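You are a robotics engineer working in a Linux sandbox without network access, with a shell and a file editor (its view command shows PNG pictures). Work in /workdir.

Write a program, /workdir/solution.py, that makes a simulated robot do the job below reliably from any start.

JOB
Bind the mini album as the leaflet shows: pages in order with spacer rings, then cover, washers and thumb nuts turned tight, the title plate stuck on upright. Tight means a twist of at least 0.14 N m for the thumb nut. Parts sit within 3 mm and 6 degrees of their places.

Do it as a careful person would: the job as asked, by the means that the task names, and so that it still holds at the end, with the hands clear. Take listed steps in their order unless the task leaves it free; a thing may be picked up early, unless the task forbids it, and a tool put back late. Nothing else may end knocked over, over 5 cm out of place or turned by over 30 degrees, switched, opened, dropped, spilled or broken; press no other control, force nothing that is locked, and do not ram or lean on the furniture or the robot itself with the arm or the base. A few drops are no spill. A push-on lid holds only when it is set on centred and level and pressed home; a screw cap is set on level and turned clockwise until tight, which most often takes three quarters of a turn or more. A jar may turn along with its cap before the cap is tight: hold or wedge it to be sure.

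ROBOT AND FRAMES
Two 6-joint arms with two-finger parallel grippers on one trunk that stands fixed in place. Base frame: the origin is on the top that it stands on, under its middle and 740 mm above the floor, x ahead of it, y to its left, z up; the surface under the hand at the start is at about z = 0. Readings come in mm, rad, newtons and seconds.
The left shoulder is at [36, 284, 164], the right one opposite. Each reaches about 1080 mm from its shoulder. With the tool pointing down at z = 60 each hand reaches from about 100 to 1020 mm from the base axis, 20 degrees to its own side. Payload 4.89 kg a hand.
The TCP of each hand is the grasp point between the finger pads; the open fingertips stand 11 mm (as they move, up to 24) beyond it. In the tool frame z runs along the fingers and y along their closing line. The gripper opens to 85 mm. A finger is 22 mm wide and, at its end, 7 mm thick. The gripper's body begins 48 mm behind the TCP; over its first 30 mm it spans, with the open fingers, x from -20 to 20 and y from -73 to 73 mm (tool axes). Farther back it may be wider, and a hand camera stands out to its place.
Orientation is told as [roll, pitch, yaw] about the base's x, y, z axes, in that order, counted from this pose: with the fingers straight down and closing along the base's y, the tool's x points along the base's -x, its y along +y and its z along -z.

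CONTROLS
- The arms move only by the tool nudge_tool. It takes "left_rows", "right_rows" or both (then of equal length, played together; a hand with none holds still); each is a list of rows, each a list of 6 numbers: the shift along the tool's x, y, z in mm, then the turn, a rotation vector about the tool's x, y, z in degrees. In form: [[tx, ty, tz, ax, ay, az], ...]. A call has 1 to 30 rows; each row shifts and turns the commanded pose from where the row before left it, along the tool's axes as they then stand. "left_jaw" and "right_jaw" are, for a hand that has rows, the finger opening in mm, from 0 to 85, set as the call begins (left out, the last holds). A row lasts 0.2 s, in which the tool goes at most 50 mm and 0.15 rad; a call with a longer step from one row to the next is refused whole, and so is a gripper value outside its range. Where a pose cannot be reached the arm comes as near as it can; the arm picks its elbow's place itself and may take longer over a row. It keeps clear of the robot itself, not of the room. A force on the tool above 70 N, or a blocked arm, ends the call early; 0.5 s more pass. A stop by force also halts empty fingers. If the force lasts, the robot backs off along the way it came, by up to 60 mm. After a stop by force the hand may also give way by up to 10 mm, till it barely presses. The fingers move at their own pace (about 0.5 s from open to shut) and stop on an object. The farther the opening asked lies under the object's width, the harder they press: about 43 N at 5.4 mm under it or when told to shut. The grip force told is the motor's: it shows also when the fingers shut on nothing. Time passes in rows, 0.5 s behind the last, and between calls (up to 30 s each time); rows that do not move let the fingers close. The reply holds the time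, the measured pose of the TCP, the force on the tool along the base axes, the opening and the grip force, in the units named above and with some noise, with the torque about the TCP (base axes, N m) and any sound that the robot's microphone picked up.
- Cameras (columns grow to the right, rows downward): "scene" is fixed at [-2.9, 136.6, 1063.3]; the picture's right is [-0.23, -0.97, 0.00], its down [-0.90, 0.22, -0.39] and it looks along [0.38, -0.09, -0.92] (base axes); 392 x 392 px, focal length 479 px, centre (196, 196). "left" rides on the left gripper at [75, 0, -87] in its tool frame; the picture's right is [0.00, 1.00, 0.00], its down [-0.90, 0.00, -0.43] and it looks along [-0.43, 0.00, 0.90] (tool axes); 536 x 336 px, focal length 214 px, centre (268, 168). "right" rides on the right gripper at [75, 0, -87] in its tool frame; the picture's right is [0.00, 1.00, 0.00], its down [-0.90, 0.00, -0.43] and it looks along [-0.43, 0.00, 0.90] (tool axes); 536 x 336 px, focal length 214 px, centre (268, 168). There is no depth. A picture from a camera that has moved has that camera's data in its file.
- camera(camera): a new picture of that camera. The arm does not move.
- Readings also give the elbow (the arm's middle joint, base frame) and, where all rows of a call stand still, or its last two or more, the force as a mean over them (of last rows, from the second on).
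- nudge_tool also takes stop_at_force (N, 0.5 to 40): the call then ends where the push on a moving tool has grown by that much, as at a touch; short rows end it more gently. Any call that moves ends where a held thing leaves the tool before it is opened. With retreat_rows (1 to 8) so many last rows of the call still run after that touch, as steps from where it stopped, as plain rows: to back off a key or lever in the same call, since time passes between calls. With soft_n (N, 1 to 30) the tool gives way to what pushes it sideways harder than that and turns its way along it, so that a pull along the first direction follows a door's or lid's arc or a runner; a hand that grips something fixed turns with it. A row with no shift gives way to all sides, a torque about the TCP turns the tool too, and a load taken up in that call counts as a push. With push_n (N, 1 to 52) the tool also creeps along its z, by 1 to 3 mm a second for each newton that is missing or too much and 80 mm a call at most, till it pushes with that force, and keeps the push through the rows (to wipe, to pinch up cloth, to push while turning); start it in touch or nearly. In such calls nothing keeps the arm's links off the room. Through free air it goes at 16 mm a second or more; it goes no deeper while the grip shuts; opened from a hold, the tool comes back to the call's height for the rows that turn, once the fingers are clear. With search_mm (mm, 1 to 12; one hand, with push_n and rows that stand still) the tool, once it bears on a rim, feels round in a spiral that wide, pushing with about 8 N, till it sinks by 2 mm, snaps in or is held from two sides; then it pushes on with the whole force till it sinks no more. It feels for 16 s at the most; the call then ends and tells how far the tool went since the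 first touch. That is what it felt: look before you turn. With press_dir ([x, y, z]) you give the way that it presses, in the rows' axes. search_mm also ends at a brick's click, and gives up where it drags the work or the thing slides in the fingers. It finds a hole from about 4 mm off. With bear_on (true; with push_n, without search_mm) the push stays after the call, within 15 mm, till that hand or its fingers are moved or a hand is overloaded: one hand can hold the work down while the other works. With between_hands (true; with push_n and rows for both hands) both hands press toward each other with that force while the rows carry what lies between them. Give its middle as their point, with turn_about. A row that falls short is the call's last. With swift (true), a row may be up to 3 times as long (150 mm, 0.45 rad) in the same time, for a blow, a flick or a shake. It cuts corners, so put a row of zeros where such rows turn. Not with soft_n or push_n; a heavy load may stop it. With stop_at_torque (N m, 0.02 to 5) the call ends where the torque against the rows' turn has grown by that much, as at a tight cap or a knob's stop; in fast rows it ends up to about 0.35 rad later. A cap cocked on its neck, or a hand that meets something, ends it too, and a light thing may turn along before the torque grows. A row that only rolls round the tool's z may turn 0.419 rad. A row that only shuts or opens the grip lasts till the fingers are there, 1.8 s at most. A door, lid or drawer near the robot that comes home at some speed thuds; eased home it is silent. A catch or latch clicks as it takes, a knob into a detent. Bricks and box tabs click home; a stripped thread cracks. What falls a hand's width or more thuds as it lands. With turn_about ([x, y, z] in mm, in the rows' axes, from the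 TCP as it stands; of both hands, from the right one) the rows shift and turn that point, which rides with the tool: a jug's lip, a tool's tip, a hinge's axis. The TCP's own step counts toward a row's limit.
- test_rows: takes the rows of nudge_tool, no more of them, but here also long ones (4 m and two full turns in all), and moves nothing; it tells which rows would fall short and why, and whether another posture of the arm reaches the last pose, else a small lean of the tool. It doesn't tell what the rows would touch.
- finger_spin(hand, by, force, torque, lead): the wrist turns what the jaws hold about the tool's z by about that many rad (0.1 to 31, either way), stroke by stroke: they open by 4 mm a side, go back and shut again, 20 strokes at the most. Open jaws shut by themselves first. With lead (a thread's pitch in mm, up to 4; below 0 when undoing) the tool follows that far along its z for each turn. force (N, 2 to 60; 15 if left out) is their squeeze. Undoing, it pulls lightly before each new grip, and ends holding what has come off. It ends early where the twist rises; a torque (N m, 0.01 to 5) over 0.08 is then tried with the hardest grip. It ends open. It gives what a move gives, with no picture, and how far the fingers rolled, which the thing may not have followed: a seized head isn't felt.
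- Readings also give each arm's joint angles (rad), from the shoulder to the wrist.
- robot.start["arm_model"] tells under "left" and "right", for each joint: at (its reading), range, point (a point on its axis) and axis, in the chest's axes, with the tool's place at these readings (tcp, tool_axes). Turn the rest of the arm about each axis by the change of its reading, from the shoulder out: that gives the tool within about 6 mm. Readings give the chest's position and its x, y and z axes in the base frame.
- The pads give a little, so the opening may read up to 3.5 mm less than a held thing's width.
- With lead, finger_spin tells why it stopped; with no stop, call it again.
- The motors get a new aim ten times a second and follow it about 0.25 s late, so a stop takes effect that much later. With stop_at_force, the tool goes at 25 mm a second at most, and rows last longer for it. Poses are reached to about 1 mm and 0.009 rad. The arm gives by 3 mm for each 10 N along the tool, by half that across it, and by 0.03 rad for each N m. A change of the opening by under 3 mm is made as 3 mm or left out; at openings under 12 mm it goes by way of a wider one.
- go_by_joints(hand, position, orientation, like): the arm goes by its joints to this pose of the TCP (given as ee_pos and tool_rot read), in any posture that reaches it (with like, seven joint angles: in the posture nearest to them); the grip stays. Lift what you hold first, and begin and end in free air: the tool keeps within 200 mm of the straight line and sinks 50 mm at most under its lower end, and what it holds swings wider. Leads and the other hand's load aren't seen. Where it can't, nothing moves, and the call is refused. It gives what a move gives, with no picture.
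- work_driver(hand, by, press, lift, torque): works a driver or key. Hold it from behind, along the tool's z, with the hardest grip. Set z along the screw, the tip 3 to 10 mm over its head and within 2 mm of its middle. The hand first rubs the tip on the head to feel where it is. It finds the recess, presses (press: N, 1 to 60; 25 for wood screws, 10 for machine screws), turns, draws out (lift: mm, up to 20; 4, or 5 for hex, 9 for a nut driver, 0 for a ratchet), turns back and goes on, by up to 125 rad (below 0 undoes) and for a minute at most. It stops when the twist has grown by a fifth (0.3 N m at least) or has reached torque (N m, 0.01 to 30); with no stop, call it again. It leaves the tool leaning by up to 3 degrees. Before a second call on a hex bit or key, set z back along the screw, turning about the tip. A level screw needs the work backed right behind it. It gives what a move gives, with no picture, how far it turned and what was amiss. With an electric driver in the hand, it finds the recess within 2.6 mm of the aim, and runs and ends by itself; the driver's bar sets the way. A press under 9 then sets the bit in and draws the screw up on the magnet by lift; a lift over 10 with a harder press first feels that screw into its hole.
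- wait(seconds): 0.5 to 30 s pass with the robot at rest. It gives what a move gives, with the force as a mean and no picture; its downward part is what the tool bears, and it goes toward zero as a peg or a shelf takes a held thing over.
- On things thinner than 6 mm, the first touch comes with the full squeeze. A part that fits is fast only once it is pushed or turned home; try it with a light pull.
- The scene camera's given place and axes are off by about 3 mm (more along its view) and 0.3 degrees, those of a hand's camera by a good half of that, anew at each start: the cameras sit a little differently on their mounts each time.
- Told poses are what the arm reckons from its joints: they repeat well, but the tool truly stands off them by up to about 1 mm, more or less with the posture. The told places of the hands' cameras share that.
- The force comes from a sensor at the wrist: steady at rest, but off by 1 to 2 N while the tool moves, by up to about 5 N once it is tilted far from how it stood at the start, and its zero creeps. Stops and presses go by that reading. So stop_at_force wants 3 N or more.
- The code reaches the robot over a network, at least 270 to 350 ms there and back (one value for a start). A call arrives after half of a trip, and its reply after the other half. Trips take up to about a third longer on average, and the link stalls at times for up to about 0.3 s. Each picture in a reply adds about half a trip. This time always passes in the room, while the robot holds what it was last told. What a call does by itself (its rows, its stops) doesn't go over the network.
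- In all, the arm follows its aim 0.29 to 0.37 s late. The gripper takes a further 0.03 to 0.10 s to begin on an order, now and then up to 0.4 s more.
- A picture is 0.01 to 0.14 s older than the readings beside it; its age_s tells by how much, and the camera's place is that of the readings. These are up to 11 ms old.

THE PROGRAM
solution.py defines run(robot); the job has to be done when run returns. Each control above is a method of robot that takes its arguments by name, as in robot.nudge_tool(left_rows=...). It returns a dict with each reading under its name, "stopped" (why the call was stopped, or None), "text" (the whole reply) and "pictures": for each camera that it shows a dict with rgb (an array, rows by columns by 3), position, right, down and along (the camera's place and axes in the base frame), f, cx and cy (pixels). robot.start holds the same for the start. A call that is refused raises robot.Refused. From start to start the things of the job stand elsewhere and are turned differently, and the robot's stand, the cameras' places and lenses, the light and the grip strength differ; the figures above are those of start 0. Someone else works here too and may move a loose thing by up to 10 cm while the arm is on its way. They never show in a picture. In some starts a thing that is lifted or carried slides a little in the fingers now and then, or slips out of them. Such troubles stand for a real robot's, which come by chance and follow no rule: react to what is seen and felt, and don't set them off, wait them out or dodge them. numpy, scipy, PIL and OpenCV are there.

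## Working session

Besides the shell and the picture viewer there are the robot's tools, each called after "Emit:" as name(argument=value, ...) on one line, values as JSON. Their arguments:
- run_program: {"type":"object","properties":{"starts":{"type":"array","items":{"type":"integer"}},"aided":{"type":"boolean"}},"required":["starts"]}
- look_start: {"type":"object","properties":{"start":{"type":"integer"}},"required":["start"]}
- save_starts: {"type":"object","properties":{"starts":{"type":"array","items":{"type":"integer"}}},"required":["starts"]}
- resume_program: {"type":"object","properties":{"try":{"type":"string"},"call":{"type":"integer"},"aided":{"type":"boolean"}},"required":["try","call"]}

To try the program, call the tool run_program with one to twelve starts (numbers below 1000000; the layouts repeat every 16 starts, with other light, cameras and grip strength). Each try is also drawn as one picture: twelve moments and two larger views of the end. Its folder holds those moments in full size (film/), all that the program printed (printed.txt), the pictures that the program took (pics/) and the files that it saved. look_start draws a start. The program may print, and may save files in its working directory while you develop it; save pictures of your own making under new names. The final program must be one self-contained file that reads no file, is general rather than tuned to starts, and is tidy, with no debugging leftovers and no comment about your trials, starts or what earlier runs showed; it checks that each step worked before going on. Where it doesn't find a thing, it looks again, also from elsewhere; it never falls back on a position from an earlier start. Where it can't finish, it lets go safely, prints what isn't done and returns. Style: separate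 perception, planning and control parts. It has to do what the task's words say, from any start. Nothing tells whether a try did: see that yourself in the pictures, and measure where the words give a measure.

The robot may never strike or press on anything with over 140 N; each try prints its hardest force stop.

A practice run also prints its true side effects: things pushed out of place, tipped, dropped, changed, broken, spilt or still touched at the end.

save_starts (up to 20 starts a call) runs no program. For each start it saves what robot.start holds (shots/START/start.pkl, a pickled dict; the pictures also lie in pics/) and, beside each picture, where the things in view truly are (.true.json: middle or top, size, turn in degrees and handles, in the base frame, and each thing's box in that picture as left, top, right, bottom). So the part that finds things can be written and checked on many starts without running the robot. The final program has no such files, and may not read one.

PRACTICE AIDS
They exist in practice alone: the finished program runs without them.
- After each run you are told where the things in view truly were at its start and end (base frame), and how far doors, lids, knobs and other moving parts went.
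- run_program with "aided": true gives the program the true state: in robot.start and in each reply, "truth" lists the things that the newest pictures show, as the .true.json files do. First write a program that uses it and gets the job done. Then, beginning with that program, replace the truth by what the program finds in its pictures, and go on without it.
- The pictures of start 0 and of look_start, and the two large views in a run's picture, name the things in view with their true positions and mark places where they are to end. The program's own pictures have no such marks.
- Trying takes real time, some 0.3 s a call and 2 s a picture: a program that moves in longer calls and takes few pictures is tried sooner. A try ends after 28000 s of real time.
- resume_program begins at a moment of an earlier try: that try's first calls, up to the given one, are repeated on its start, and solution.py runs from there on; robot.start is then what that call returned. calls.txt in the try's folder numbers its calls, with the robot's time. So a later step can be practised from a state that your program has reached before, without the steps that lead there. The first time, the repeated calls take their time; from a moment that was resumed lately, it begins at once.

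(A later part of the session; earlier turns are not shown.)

```bash
cd /workdir && ls && wc -l src/*.py && cat build.sh && cat src/a_head.py src/b_kit.py
```

```text
build.sh
dev
pics
runs
shots
solution.py
src
src_039
src_057
src_067
src_076
start0
view
  130 src/a_head.py
  161 src/b_kit.py
  622 src/c_perception.py
  450 src/d_planning.py
  274 src/e_control.py
  432 src/f_job.py
 2069 total
#!/bin/bash
# ./build.sh [dev [extra files]]
cd /workdir; cat src/[a-z]_*.py > solution.py
if [ "$1" = dev ]; then shift; cat dev/hooks.py "$@" >> solution.py; fi
python -c "import ast;ast.parse(open('solution.py').read())" && wc -l solution.py
"""Bind the mini album: pages and spacer rings, cover, washers, thumb nuts, title plate.

Lengths are in mm and angles in degrees unless a name says otherwise.  A part's frame has its
origin in the middle of its underside, z up and x toward the bound edge.
"""
import contextlib
import functools
import itertools
import math
import operator
from dataclasses import dataclass, field

import cv2
import numpy as np
from scipy.optimize import least_squares
from scipy.spatial.transform import Rotation

first = operator.itemgetter(0)


# ======================================================================================
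# Geometry
# ======================================================================================

class Pose:
    """A rigid placement: position p and rotation matrix R."""

    def __init__(self, p=(0, 0, 0), R=None):
        self.p = np.array(p, float)
        self.R = np.eye(3) if R is None else R

    def __matmul__(self, other):
        return Pose(self.p + self.R @ other.p, self.R @ other.R)

    def __add__(self, shift):
        return Pose(self.p + shift, self.R)

    def __call__(self, points):
        return np.asarray(points, float) @ self.R.T + self.p

    def inv(self):
        return Pose(-self.R.T @ self.p, self.R.T)

    def at_height(self, z):
        return Pose((self.p[0], self.p[1], z), self.R)

    @property
    def yaw(self):
        """Heading of the y axis, which is the closing line for a tool."""
        return math.degrees(math.atan2(-self.R[0, 1], self.R[1, 1]))

    @property
    def tilt(self):
        return math.degrees(math.acos(np.clip(self.R[2, 2], -1, 1)))


def turn(axis, degrees):
    return Rotation.from_euler(axis, degrees, degrees=True).as_matrix()


def spin(vector):
    return Rotation.from_rotvec(vector).as_matrix()


def spin_vector(R):
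    return Rotation.from_matrix(R).as_rotvec()


def flat(p, yaw=0.0):
    """Pose of a thing that lies level."""
    return Pose(p, turn("z", yaw))


def wrap(degrees, period=360.0):
    return (degrees + period / 2) % period - period / 2


def unit(vectors):
    return vectors / (np.linalg.norm(vectors, axis=-1, keepdims=True) + 1e-12)


def apart(a, b):
    """Distance between two points as seen from above."""
    return math.hypot(a[0] - b[0], a[1] - b[1])


# ======================================================================================
# The arm and the hand
# ======================================================================================

FINGERS_DOWN = np.diag([-1.0, 1.0, -1.0])
CAMERA_ON_TOOL = Pose((75, 0, -87), turn("y", -25.5) @ turn("z", 90))
PALM_ROW = 296                                  # the palm fills the picture below this row
CLEAR_GAZE = np.array([-0.14, 0.0, 0.99])       # middle of the view that the fingers leave free
ARM_BASE = np.array([60.0, 420.0, 164.0])       # of the left arm; the right one is its mirror image
UPPER_ARM, FOREARM, HAND_LENGTH = 425.0, 392.0, 242.0


def tool(p, yaw=0.0, lean=0.0, roll=0.0):
    """Tool pose with the fingers down; a positive lean swings the tips away from the camera."""
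    return Pose(p, turn("z", yaw) @ turn("y", -lean) @ turn("x", roll) @ FINGERS_DOWN)


def arm_joints(side, pose):
    """Middles of both halves of an arm's elbow and of its three wrist joints for a tool pose."""
    mirror = np.array([1, 1 if side == "left" else -1, 1])
    hand = pose((0, 0, -HAND_LENGTH)) * mirror - ARM_BASE
    heading = math.atan2(hand[1], hand[0]) + math.asin(min(1.0, 134 / math.hypot(*hand[:2])))
    outward, aside, up = turn("z", math.degrees(heading)).T
    link = np.cross(pose.R[:, 2] * mirror, aside)
    knuckle = hand - 100 * link / np.linalg.norm(link)
    wrist = knuckle + 127 * aside
    span = math.hypot(wrist @ outward, wrist @ up)
    bend = math.acos(np.clip((UPPER_ARM ** 2 + span ** 2 - FOREARM ** 2) / (2 * UPPER_ARM * span), -1, 1))
    rise = math.atan2(wrist @ up, wrist @ outward) + bend
    elbow = UPPER_ARM * (math.cos(rise) * outward + math.sin(rise) * up)
    return (np.array([elbow - 138 * aside, elbow, wrist, knuckle, hand]) + ARM_BASE) * mirror


def tip_length(jaw):
    """How far the fingertips stand beyond the TCP at an opening."""
    return float(np.interp(jaw, [0, 16, 24, 40, 57, 70, 85], [24.1, 24.5, 24.1, 22.6, 19.8, 16.3, 11]))


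def finger_sections(jaw):
    """Cross sections of one finger from tip to palm: (z, half width in x, inner y, outer y)."""
    tip, face = tip_length(jaw), jaw / 2
    return [(tip, 11, face, face + 7.5), (tip - 16, 11, face, face + 8), (tip - 20, 11, face, face + 15),
            (tip - 38, 12, face, face + 25), (tip - 48, 19, face * 0.9, face + 33),
            (-80, 20, 8, max(face + 33, 68))]


# ======================================================================================
# The kit: shapes of the parts, and the order that the leaflet shows
# ======================================================================================

BRIGHT, DARK, EITHER = 1, -1, 0     # how the inside of an edge compares with its outside
EDGE = np.dtype([("point", float, 3), ("normal", float, 3), ("tangent", float, 3),
                 ("contrast", float), ("wall", float), ("group", "U8")])


def level_edges(group, points, normals, z, contrast, wall=0):
    """Samples of level edges, with outward normals and the height of the wall below them."""
    return np.array([((x, y, z), (nx, ny, 0), (-ny, nx, 0), contrast, wall, group)
                     for (x, y), (nx, ny) in zip(points, normals)], EDGE)


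def circle(group, radius, z, contrast, count, middle=(0, 0)):
    angles = (np.arange(count) + 0.5) * 2 * np.pi / count
    normals = np.column_stack([np.cos(angles), np.sin(angles)])
    return level_edges(group, np.add(middle, radius * normals), normals, z, contrast)


def rectangle(group, x0, x1, half_y, z, contrast, wall=0, corner=4, pitch=2.0, near_side=True):
    xs = np.linspace(x0 + corner, x1 - corner, int((x1 - x0) / pitch))
    ys = np.linspace(corner - half_y, half_y - corner, int(half_y / pitch))
    samples = [((x, s * half_y), (0, s)) for x in xs for s in (-1, 1)] + [((x1, y), (1, 0)) for y in ys]
    if near_side:
        samples += [((x0, y), (-1, 0)) for y in ys]
    return level_edges(group, *zip(*samples), z, contrast, wall)


@dataclass(eq=False)
class Kind:
    """A kind of part: how it looks, how it is taken and where it sits in the album."""
    name: str
    size: tuple                 # extent along x, along y, height
    edges: list
    colour: str = ""
    count: int = 1
    is_round: bool = False
    waviness: float = 0.0       # how far its edges may seem to stray from the samples
    grip_x: float = 0.0         # where the fingers take it, and how wide it is there
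    grip_width: float = 0.0
    grip_tips: float = 0.0      # height of the fingertips over its underside
    squeezes: tuple = (20,)     # how far under its width the jaw is set, stage by stage till the grip is firm
    firm_grip: float = 16.0
    seat_x: float = 0.0         # its origin's distance ahead of the posts when it is bound
    rise: float = 0.0           # how much it adds to the stack
    boxes: tuple = ()           # its bulk where that isn't its full size: (x of the middle, extent along x, y, z)
    collar: float = 0.0         # height of a narrower foot

    def tilt(self, pose):
        """How far it is from lying the right way up; a disc without a collar may lie on either face."""
        return min(pose.tilt, 180 - pose.tilt) if self.is_round and not self.collar else pose.tilt

    def edges_seen_from(self, eye):
        """Edge samples for an eye given in the part's frame."""
        edges = np.concatenate(self.edges)
        edges["point"][:, 2] -= edges["wall"] * (((eye - edges["point"]) * edges["normal"]).sum(1) > 0)
        return edges


class Cylinder(Kind):
    """A ring or a nut, which may lie on either face, lean, or stand on its rim."""

    def edges_seen_from(self, eye):
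        edges, height = np.concatenate(self.edges), self.size[2]
        toward = unit(eye - (0, 0, height / 2))
        rim = edges[edges["group"] == "rim"]
        if abs(toward[2]) < 0.3:
            edges = rim[abs(rim["normal"] @ toward) > 0.5]
        if abs(toward[2]) < 0.8:
            foot = rim[rim["normal"] @ toward > 0.3]
            foot["point"][:, 2] = self.collar
            side = unit(np.cross((0, 0, 1), toward))
            flanks = np.array([(s * side * self.size[0] / 2 + (0, 0, z), s * side, (0, 0, 1), EITHER, 0, "rim")
                               for s in (-1, 1) for z in np.linspace(self.collar, height, 6)[1:-1]], EDGE)
            edges = np.concatenate([edges, foot[::2], flanks])
        if toward[2] < 0:
            edges["point"][:, 2] = height + self.collar * (edges["group"] == "rim") - edges["point"][:, 2]
        return edges


class Sheet(Kind):
    """A page or the cover, whose plain back shows just its outline and its holes."""

    def edges_seen_from(self, eye):
        if eye[2] > 0:
            return super().edges_seen_from(eye)
        edges = np.concatenate(self.edges)
        outline = edges[edges["group"] == "outline"]
        outline["point"][:, 2], outline["contrast"] = 0, EITHER
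        return np.concatenate([outline, *(circle("hole", HOLE_RADIUS, 0, DARK, 12, (-self.seat_x, y)) for y in (-POST_Y, POST_Y))])


POST_Y = 42.0
HOLE_RADIUS = 2.65


def page(colour):
    edges = [rectangle("photo", -17.0, 5.0, 41.6, 11, BRIGHT, corner=2),
             rectangle("outline", -22, 27.1, 60, 3, EITHER, wall=3, pitch=2.5, near_side=False),
             *(circle("hole", HOLE_RADIUS, 3, DARK, 12, (19, y)) for y in (-POST_Y, POST_Y))]
    return Sheet(colour + " page", (56, 120, 11), edges, colour, boxes=((0, 56, 120, 3), (-6, 24, 86, 11)),
                 grip_x=-6.0, grip_width=24, grip_tips=4.8, seat_x=-19.0, rise=2.9)


def disc(shape, name, width, height, rim, **more):
    edges = [circle("rim", rim, height, EITHER, 32), circle("hole", HOLE_RADIUS, height, DARK, 12)]
    return shape(name, (width, width, height), edges, is_round=True, grip_width=width, rise=height, **more)


PAGES = [page(colour) for colour in ("orange", "green", "yellow", "purple")]
RING = disc(Cylinder, "spacer ring", 16, 8, 8.05, count=8, grip_tips=2.0)
NUT = disc(Cylinder, "thumb nut", 20, 12, 10.25, count=2, grip_tips=3.0, colour="yellow orange", collar=3.0)
WASHER = disc(Kind, "washer", 24, 3, 11.8, count=2, grip_tips=-2.0, colour="orange", waviness=0.7)
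FRAME_X = -8.5
COVER = Sheet("cover", (57, 124, 3.5),
              [rectangle("outline", -28.5, 28.5, 62, 3.5, DARK, wall=3.5, pitch=2.5),
               *(rectangle("frame", FRAME_X - 10.2 - d, FRAME_X + 10.2 + d, 26.1 + d, 3.5, contrast)
                 for d, contrast in ((0.8, BRIGHT), (-0.8, DARK)))],
              "dark", waviness=0.4, grip_width=57, grip_tips=-3, squeezes=(4, 7, 10), seat_x=-19.5, rise=3.5)
PLATE = Kind("title plate", (22, 54, 6), [rectangle("label", -9.6, 9.6, 25.5, 6, BRIGHT, pitch=1.5)],
             "cream", waviness=0.3, grip_width=22, grip_tips=1.5, squeezes=(0.8, 1.0, 1.2, 1.4), firm_grip=0.9,
             seat_x=COVER.seat_x + FRAME_X, rise=6)
TITLE_SIZE = (9, 42)
BACK = Kind("back cover", (57, 124, 3.7), [rectangle("outline", -28.5, 28.5, 62, 3.7, DARK, wall=2, pitch=1.5)],
            "dark", seat_x=-19.5, rise=3.7)
BOARD = Kind("board", (330, 660, 8), [rectangle("outline", -165, 165, 330, 8, DARK, wall=6, corner=15, pitch=8)])
SHEETS = PAGES + [COVER]
LOOSE_KINDS = SHEETS + [PLATE, WASHER, NUT, RING]

BACK_ON_BOARD = Pose((15.5, 0, 8))
JIG_STOPS = [(32, 46, 3, 8), (12.3, 65, 8, 3)]      # around the back cover, in mirrored fours: middle and half size
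PEDESTAL = 8.0                      # height of the blocks that the flat parts are laid out on
LEAFLET_FOOT, LEAFLET_HALF_WIDTH = 165.0, 210.0     # in the board's frame
LEAFLET_RUN, LEAFLET_HEIGHT = 138.0, 265.0
WALL_X, WALL_Y = 375.0, -645.0      # the pinboard on the back wall, and the side wall
SHAFT_TOP, STUD_TOP = 63.0, 72.0    # heights over the table of a post's shoulder and of its threaded end
THREAD_START = 67.2                 # height at which a nut that is set on comes to rest in the thread


@dataclass(eq=False)
class Step:
    """A part, and its seat in the album's frame, whose origin is on the table midway between the posts."""
    kind: Kind
    seat: Pose

    def __str__(self):
        side = {1: " on the left post", -1: " on the right post", 0: ""}[int(np.sign(self.seat.p[1]))]
        return f"{self.kind.name}{side} at {self.seat.p[2]:.0f} mm"


def leaflet_steps():
    """The back cover, which is there already, and all that goes on it, in the leaflet's order."""
    steps, level = [], BOARD.size[2]
    for kind in (BACK, *(layer for sheet in PAGES for layer in (sheet, RING)), COVER, WASHER, NUT):
        steps += [Step(kind, Pose((kind.seat_x, y, level))) for y in ((POST_Y, -POST_Y) if kind.is_round else (0,))]
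        level += kind.rise
    return steps + [Step(PLATE, Pose((PLATE.seat_x, 0, level - NUT.rise - WASHER.rise)))]
```

```bash
cd /workdir && cat src/f_job.py
```

```text
# ======================================================================================
# The job
# ======================================================================================

ATTEMPTS = 9


class Unfinished(Exception):
    """The job can't be taken any further."""


def insist(action, *arguments):
    """Do something, and once more if a mishap cuts it short."""
    try:
        action(*arguments)
    except Mishap as mishap:
        print(f"Trying again, as {mishap}")
        action(*arguments)


class Job:
    """Works through the leaflet with one arm at a time, while the other waits out of the way."""

    def __init__(self, robot):
        self.arm, self.other = Arm(robot, "left"), Arm(robot, "right")
        self.other_swing = 0
        self.sheet, *self.to_do = leaflet_steps()       # the uppermost flat part, and what is to come
        self.nuts = [step for step in self.to_do if step.kind is NUT]
        self.layout = self.album = self.grasp = None
        self.is_offered = False                         # whether the part at hand has been brought to its seat

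    def run(self):
        insist(self.find_workplace)
        while self.to_do:
            step = self.to_do[0]
            self.bind(step)
            self.layout.bound.append(Sighting(step.kind, self.album @ step.seat))
            if step is self.nuts[-1]:
                insist(self.check_nuts)
            print(f"bound: {self.to_do.pop(0)}")

    # -- the two arms

    def route_to(self, goal):
        return self.layout.route(self.arm.aim, goal, self.grasp.travel_height if self.grasp else TRAVEL_HEIGHT)

    def travel(self, goal, jaw=None):
        self.arm.move(*self.route_to(goal), jaw=jaw)

    def can_reach(self, *path):
        has_room = not self.layout or all(self.layout.has_room_for_arm(self.arm.side, pose) for pose in path)
        return has_room and self.arm.can_reach(*path)

    def climb(self):
        """Go up to where the way home is free, veering away from the trunk if that hems the arm in."""
        start = self.arm.aim
        for veer in (0, 25, 50, 80):
            above = (start + unit(start.p * (1, 1, 0)) * veer).at_height(max(start.p[2], TRAVEL_HEIGHT))
            if self.can_reach(above, *self.layout.route(above, self.layout.home)):
                self.arm.move(above)
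                return

    def swing_other(self, swing):
        if swing != self.other_swing:
            self.travel(self.layout.home)
            self.other.move(park_pose(self.other.side, swing))
            self.other_swing = swing

    def use_arm(self, side):
        if side != self.arm.side:
            self.swing_other(0)
            self.travel(self.layout.home)
            self.arm.move(park_pose(self.arm.side))
            self.arm, self.other = self.other, self.arm
            self.arm.move(self.layout.home + (40, 0, 80))
            if not self.arm.calibration.done:
                calibrate(self.look_from(survey_poses(self.layout.board, ALBUM_ORBIT)))
            self.measure_album()

    # -- looking

    def look_from(self, poses):
        """Pictures from those of some poses high over the work that the arm can reach."""
        views = []
        for pose in poses:
            way_back = [self.layout.home] if self.layout else []
            for path in ([pose], way_back + [pose])[:1 + len(way_back)]:
                if self.can_reach(*path, *way_back):
                    self.arm.move(*path, jaw=85)
                    views.append(self.arm.look())
                    break
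        return views

    def find_workplace(self):
        self.other.rise(400)
        self.other.move(park_pose(self.other.side))
        self.arm.rise(320)
        views, board = [], None
        for pose in OVERVIEWS:
            if board is None:
                views += self.look_from([pose])
                board = find_board(views)
        if board is None:
            raise Unfinished("the board with the back cover isn't to be seen")
        views += self.look_from(survey_poses(board, SURVEY))
        if not calibrate(views):
            views += self.look_from(survey_poses(board, SECOND_SURVEY))
            calibrate(views)
        self.layout = Layout(refine_board(board, views))
        self.album = self.layout.bound[0].pose @ self.sheet.seat.inv()
        self.take_stock(views, self.layout.board.p, 450)
        self.layout.note_pedestals()
        self.arm.move(self.layout.home)
        self.measure_album()

    def missing_kinds(self):
        """Kinds of which fewer parts are known than are still to be bound."""
        return [kind for kind in LOOSE_KINDS
                if sum(p.kind is kind for p in self.layout.loose) < sum(s.kind is kind for s in self.to_do)]

    def take_stock(self, views, middle, half):
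        """Add the missing parts that some views show around a point to the layout."""
        layout = self.layout
        for strays in (False, True):
            found = Search(views, layout.board, middle, half, layout.bound + layout.loose).run(self.missing_kinds(), strays)
            for part in sorted(found, key=lambda p: -p.score - 0.2 * (surface_height(layout.board, p.middle) > 0)):
                if part.kind in self.missing_kinds() and (not strays or layout.is_plausible(part)):
                    layout.loose.append(part)

    def search(self, poses, middle, half):
        self.swing_other(0)
        self.travel(self.layout.home)
        views = self.look_from(poses)
        self.arm.move(self.layout.home)
        self.take_stock(views, middle, half)

    def search_near(self, place):
        self.search(search_poses(self.layout, place), place, 180)

    def search_everywhere(self, views):
        self.use_arm("left")
        self.search(survey_poses(self.layout.board, views), self.layout.board.p, 480)

    def look_for(self, kind):
        """The loose parts of a kind: first those that lie on other things, then the surest and nearest."""
        for views in (None, SURVEY, SECOND_SURVEY):
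            if views:
                self.search_everywhere(views)
            parts = [p for p in self.layout.loose if p.kind is kind]
            if parts:
                return sorted(parts, key=lambda p: (not self.layout.is_in_the_way(p), not p.is_level, p.score < 0.7,
                                                    apart(p.middle, self.album.p)))
        raise Unfinished(f"no loose {kind.name} is to be seen")

    def view_album(self):
        views = []
        for pose in sorted(album_poses(self.album, self.sheet.seat.p[2]), key=lambda p: apart(p.p, self.arm.aim.p)):
            self.travel(pose, jaw=70)
            views.append(self.arm.look())
        return views

    def fit_seated(self, step, views):
        """A part's sighting at its seat, or None if it isn't seen there."""
        seat = self.album.at_height(0) @ step.seat
        part = fit(step.kind, seat, views, (2, 2, 1, 0, 0, 2 * (not step.kind.is_round)), skip="hole")
        is_there = (is_sure(part, 0.5) and np.linalg.norm(part.pose.p - seat.p) < 2.5
                    and abs(wrap(part.pose.yaw - seat.yaw)) < 4)
        return part if is_there else None

    def measure_album(self, views=None):
        """Measure where the posts stand from the uppermost flat part."""
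        views, guess = views or self.view_album(), self.album.at_height(0) @ self.sheet.seat
        fits = [fit(self.sheet.kind, guess, views, (5, 5, 1, 0, 0, 3), spans, skip="hole") for spans in ((4, 3, 2, 2), (9, 6, 4, 2))]
        sheet = max(fits, key=lambda s: s.score)
        if is_sure(sheet, 0.55):
            self.album = sheet.pose @ self.sheet.seat.inv()

    def is_bound(self, step):
        views = self.view_album()
        if step.kind.is_round or step.kind is PLATE:
            self.measure_album(views)
        part = self.fit_seated(step, views)
        if not part:
            views = self.look_from([look_pose(self.album(step.seat.p), 190, yaw) for yaw in (-50, 50)])
            part = self.fit_seated(step, views)
        if part and not step.kind.is_round and step.kind is not PLATE:
            self.sheet = step
        self.measure_album(views)
        return bool(part) and (step.kind is not PLATE or (fills_frame(part.pose, views) and is_upright(part.pose, views)))

    # -- fetching

    def reachable_grasp(self, grasps, step):
        """The first grasp that the working arm can look at, reach and bring to the album, with its look poses."""
        for grasp in grasps:
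            over_album = (self.album @ step.seat @ grasp.hold.inv()).at_height(TRAVEL_HEIGHT)
            goal = over_album if grasp.suits_album else self.layout.home
            for is_cramped in (False, True):
                far, near = grasp.look_poses(is_cramped)
                if crowding([far], grasp.opening, self.layout.fixtures) < 3 + 10 * is_cramped and self.can_reach(
                        *self.route_to(far), near, grasp.pose, *self.layout.route(grasp.pose, goal, grasp.travel_height)):
                    return grasp, is_cramped
        return None

    def grasps_to_try(self, part):
        """The grasps for a part, or none when it is time to push it elsewhere."""
        is_stubborn = self.layout.balks(part) % 3 == 2 and not self.layout.is_on_pedestal(part)
        return [] if is_stubborn else self.layout.untried_first(plan_grasps(self.layout, part), part)

    def choose_grasp(self, step):
        """Choose a part, an arm and a grasp, and bring that arm into play."""
        parts = self.look_for(step.kind)
        plans = functools.lru_cache(self.grasps_to_try)
        for side, swing in itertools.product(("left", "right"), (0, 45)) if any(map(plans, parts)) else ():
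            self.use_arm(side)
            self.swing_other(swing)
            for part in parts:
                choice = self.reachable_grasp(plans(part), step)
                if choice:
                    return choice
        self.layout.loose.remove(parts[0])
        self.push_free(parts[0])
        raise Mishap("neither hand could get at it")

    def push_free(self, part):
        """Push a part that can't be grasped out of its nook, and see where it has come to lie."""
        strokes = self.layout.untried_first(plan_shoves(self.layout, part), part) if hook(part, self.album) is None else []
        self.layout.balked.append(part.middle)
        for side in (self.arm.side, self.other.side) if strokes else ():
            self.use_arm(side)
            for start, end in strokes:
                if self.can_reach(*self.route_to(start), end, *self.layout.route(end, self.layout.home)):
                    self.travel(start.at_height(max(part.heights[1] + 30, start.p[2])), jaw=0)
                    shove(self.arm, start, end)
                    self.search_near(end.p)
                    return

    def look_closely(self, grasp, is_cramped):
        """Measure a part anew from two poses on the way down to it.

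        One that fits the first picture alone has been moved in between, unless a search finds it
        in the same place: then it is only hidden from nearby.
        """
        first_seen, views = grasp.part, []
        for n, (spans, least) in enumerate((((7, 5, 3, 2), 0.6), ((4, 3, 2, 2), 0.74))):
            pose = grasp.look_poses(is_cramped)[n]
            above = pose.at_height(max(pose.p[2], TRAVEL_HEIGHT - 15))
            self.arm.move(*([above, pose] if n else self.route_to(pose)), jaw=grasp.opening)
            views.append(self.arm.look())
            part = fit_again(grasp.part, views, spans)
            if is_sure(part, least if grasp.is_square else 0.45) and apart(part.middle, first_seen.middle) < 6:
                grasp.part = part
            elif not (n and grasp.part.score > 0.8 and self.layout.doubts(first_seen)):
                self.layout.doubted.append(first_seen.middle)
                self.search_near(first_seen.middle)
                raise Mishap("it isn't where it was seen")

    def fetch(self, step):
        """Look closely at a part, pick it up and keep the grasp."""
        grasp, is_cramped = self.choose_grasp(step)
        self.layout.loose.remove(grasp.part)
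        self.look_closely(grasp, is_cramped)
        if not grasp.part.is_level:
            grasp = next((g for g in plan_grasps(self.layout, grasp.part) if abs(g.yaw - grasp.yaw) < 30
                          and (g.lean, g.width) == (grasp.lean, grasp.width) and abs(g.shift - grasp.shift) < 12), grasp)
        if apart(self.arm.aim.p, grasp.backed_off(35).p) > 12:
            self.travel(grasp.backed_off(35))
        self.grasp = grasp
        take(self.arm, grasp)
        unhooking = plan_unhooking(grasp, self.album)
        if unhooking:
            self.arm.move(*unhooking, step=3.0)

    def set_down(self):
        """Lay the held part down."""
        grasp, kind = self.grasp, self.grasp.part.kind
        for pose in plan_set_downs(self.layout, grasp):
            above, behind = pose + (0, 0, 20), pose @ Pose((0, 0, -BACKING_OFF))
            if self.can_reach(*self.route_to(above), pose, behind, *self.layout.route(behind, self.layout.home)):
                self.travel(above)
                self.arm.lower(pose.p[2] - (0.5 if kind is PLATE else 3), step=0.8)
                self.arm.move(self.arm.aim + (0, 0, 0.5))
                let_go(self.arm, grasp.width)
                return
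        raise Unfinished(f"there is no place to set down the {kind.name}")

    def is_holding(self):
        """Whether the part is still in the fingers; the opening doesn't tell for the lightly gripped plate."""
        if not self.grasp or not is_gripping(self.arm, self.grasp.width, self.grasp.leeway):
            return False
        return (self.grasp.part.kind is not PLATE or self.arm.grip_force(3) > 0.6
                or fit_in_hand(PLATE, self.grasp.hold, self.arm.look()).score > 0.65)

    def recover(self, step):
        """Get the hand free after a mishap; tells whether the part could be settled on its seat, or else finds it."""
        was_taken = bool(self.grasp)
        if was_taken:
            self.layout.balked.append(self.grasp.part.middle)
        self.arm.set_jaw(None)
        if self.is_holding():
            self.set_down()
            self.is_offered = False
        elif was_taken:
            let_go(self.arm, self.grasp.width)
        self.grasp, last_place = None, self.arm.aim.p
        self.climb()
        if self.is_offered and self.settles(step):
            return True
        if was_taken or self.is_offered:
            self.search_near(last_place)
            if step.kind in self.missing_kinds():
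                if not self.is_offered and apart(last_place, self.album(step.seat.p)) < 30 and self.settles(step):
                    return True
                self.search_everywhere(SURVEY)
        self.measure_album()
        self.is_offered = False
        return False

    # -- binding

    def checked_hold(self):
        """Where the part sits in the fingers by a new picture."""
        kind, hold = self.grasp.part.kind, self.grasp.hold
        part = fit_in_hand(kind, hold, self.arm.look())
        if not self.is_holding() or part.score < 0.4 or np.linalg.norm(part.pose.p - hold.p) > 1.8:
            raise Mishap("it has shifted in the fingers")
        return part.pose

    def put_on(self, step):
        """Carry the held part to the album and let it go on its seat."""
        arm, kind, seat = self.arm, step.kind, self.album @ step.seat
        self.travel((seat @ self.grasp.hold.inv()).at_height(TRAVEL_HEIGHT))
        seated = seat @ self.checked_hold().inv()
        rise = seated.p[2] - step.seat.p[2]
        self.is_offered = True
        if kind is PLATE:
            arm.move(seated + (0, 0, 4))
            arm.lower(seated.p[2] - 0.7)
        else:
            arm.move(seated.at_height(STUD_TOP + rise + 2.5))
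            ledges = [STUD_TOP + rise, SHAFT_TOP + rise]
            if kind is NUT:
                slide_on(arm, kind, ledges[:1], THREAD_START + rise)
            else:       # under a washer the fingertips reach the cover first, and it drops the rest of the way
                slide_on(arm, kind, ledges, seated.p[2] - kind.grip_tips * (kind is WASHER))
        check_grip(arm, kind)
        self.grasp = None
        if kind is NUT:
            self.screw_down(step)
        let_go(arm, kind.grip_width)
        if kind is PLATE:
            self.stick_on(step)

    def nut_pose(self, step):
        return tool(self.album(step.seat.p + (0, 0, NUT.grip_tips + tip_length(NUT.grip_width))), self.album.yaw)

    def screw_down(self, step):
        pose = self.nut_pose(step)
        for _ in range(7):
            if self.arm.spin(THREAD_PITCH, pose + (0, 0, 2.5)) and tighten(self.arm, pose):
                return
        raise Unfinished(f"the {step} doesn't turn tight")

    def check_nuts(self):
        """Try both nuts again, since drawing one tight can slacken the other."""
        for step in self.nuts:
            self.travel(self.nut_pose(step), jaw=NUT.grip_width + JAW_ROOM)
            if not tighten(self.arm, self.nut_pose(step)):
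                self.screw_down(step)

    def stick_on(self, step):
        self.arm.set_jaw(0)
        insist(press_on, self.arm, self.album(step.seat.p + (0, 0, PLATE.size[2])), self.album.yaw)

    def settle(self, step):
        """Finish the work on a part that was let go at its seat, in case it is there."""
        if step.kind is PLATE:
            self.travel(self.arm.aim.at_height(TRAVEL_HEIGHT))
            self.stick_on(step)
        elif step.kind is NUT:
            self.travel(self.nut_pose(step) + (0, 0, 4), jaw=NUT.grip_width + JAW_ROOM)
            self.arm.set_jaw(NUT.grip_width - 8)
            if is_gripping(self.arm, NUT.grip_width):
                self.screw_down(step)
            let_go(self.arm, NUT.grip_width)
        else:
            for y in (step.seat.p[1],) if step.kind.is_round else (POST_Y, -POST_Y):
                pose = tool(self.album((0, y, step.seat.p[2] + step.kind.rise + tip_length(ASTRIDE))), self.album.yaw)
                self.travel(pose.at_height(TRAVEL_HEIGHT), jaw=ASTRIDE)
                rub_down(self.arm, pose)

    def settles(self, step):
        with contextlib.suppress(Mishap):
            self.settle(step)
        return self.is_bound(step)

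    def bind(self, step):
        """Bring a part to its seat and see that it is there, mending mishaps on the way."""
        self.is_offered = False
        for attempt in range(ATTEMPTS):
            try:
                if attempt and self.recover(step):
                    return
                self.fetch(step)
                if not self.grasp.suits_album:
                    raise Mishap("it has to be laid down and taken anew")
                self.put_on(step)
                if self.is_bound(step):
                    return
                raise Mishap("it isn't seen on its seat")
            except Mishap as mishap:
                print(f"{step}: {mishap}")
        raise Unfinished(f"the {step} couldn't be bound")

    def withdraw(self):
        """Let go of whatever is held and take the hand clear of the work."""
        if self.layout:
            if self.is_holding():
                self.set_down()
            self.travel(self.layout.home + (0, 0, 100), jaw=60)


def run(robot):
    job = Job(robot)
    for stage in (job.run, job.withdraw):
        try:
            stage()
        except (Unfinished, Mishap, robot.Refused) as reason:
            print(f"Stopped: {reason}")
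    print("Not done: " + "; ".join(map(str, job.to_do)) if job.to_do else "The album is bound.")
```

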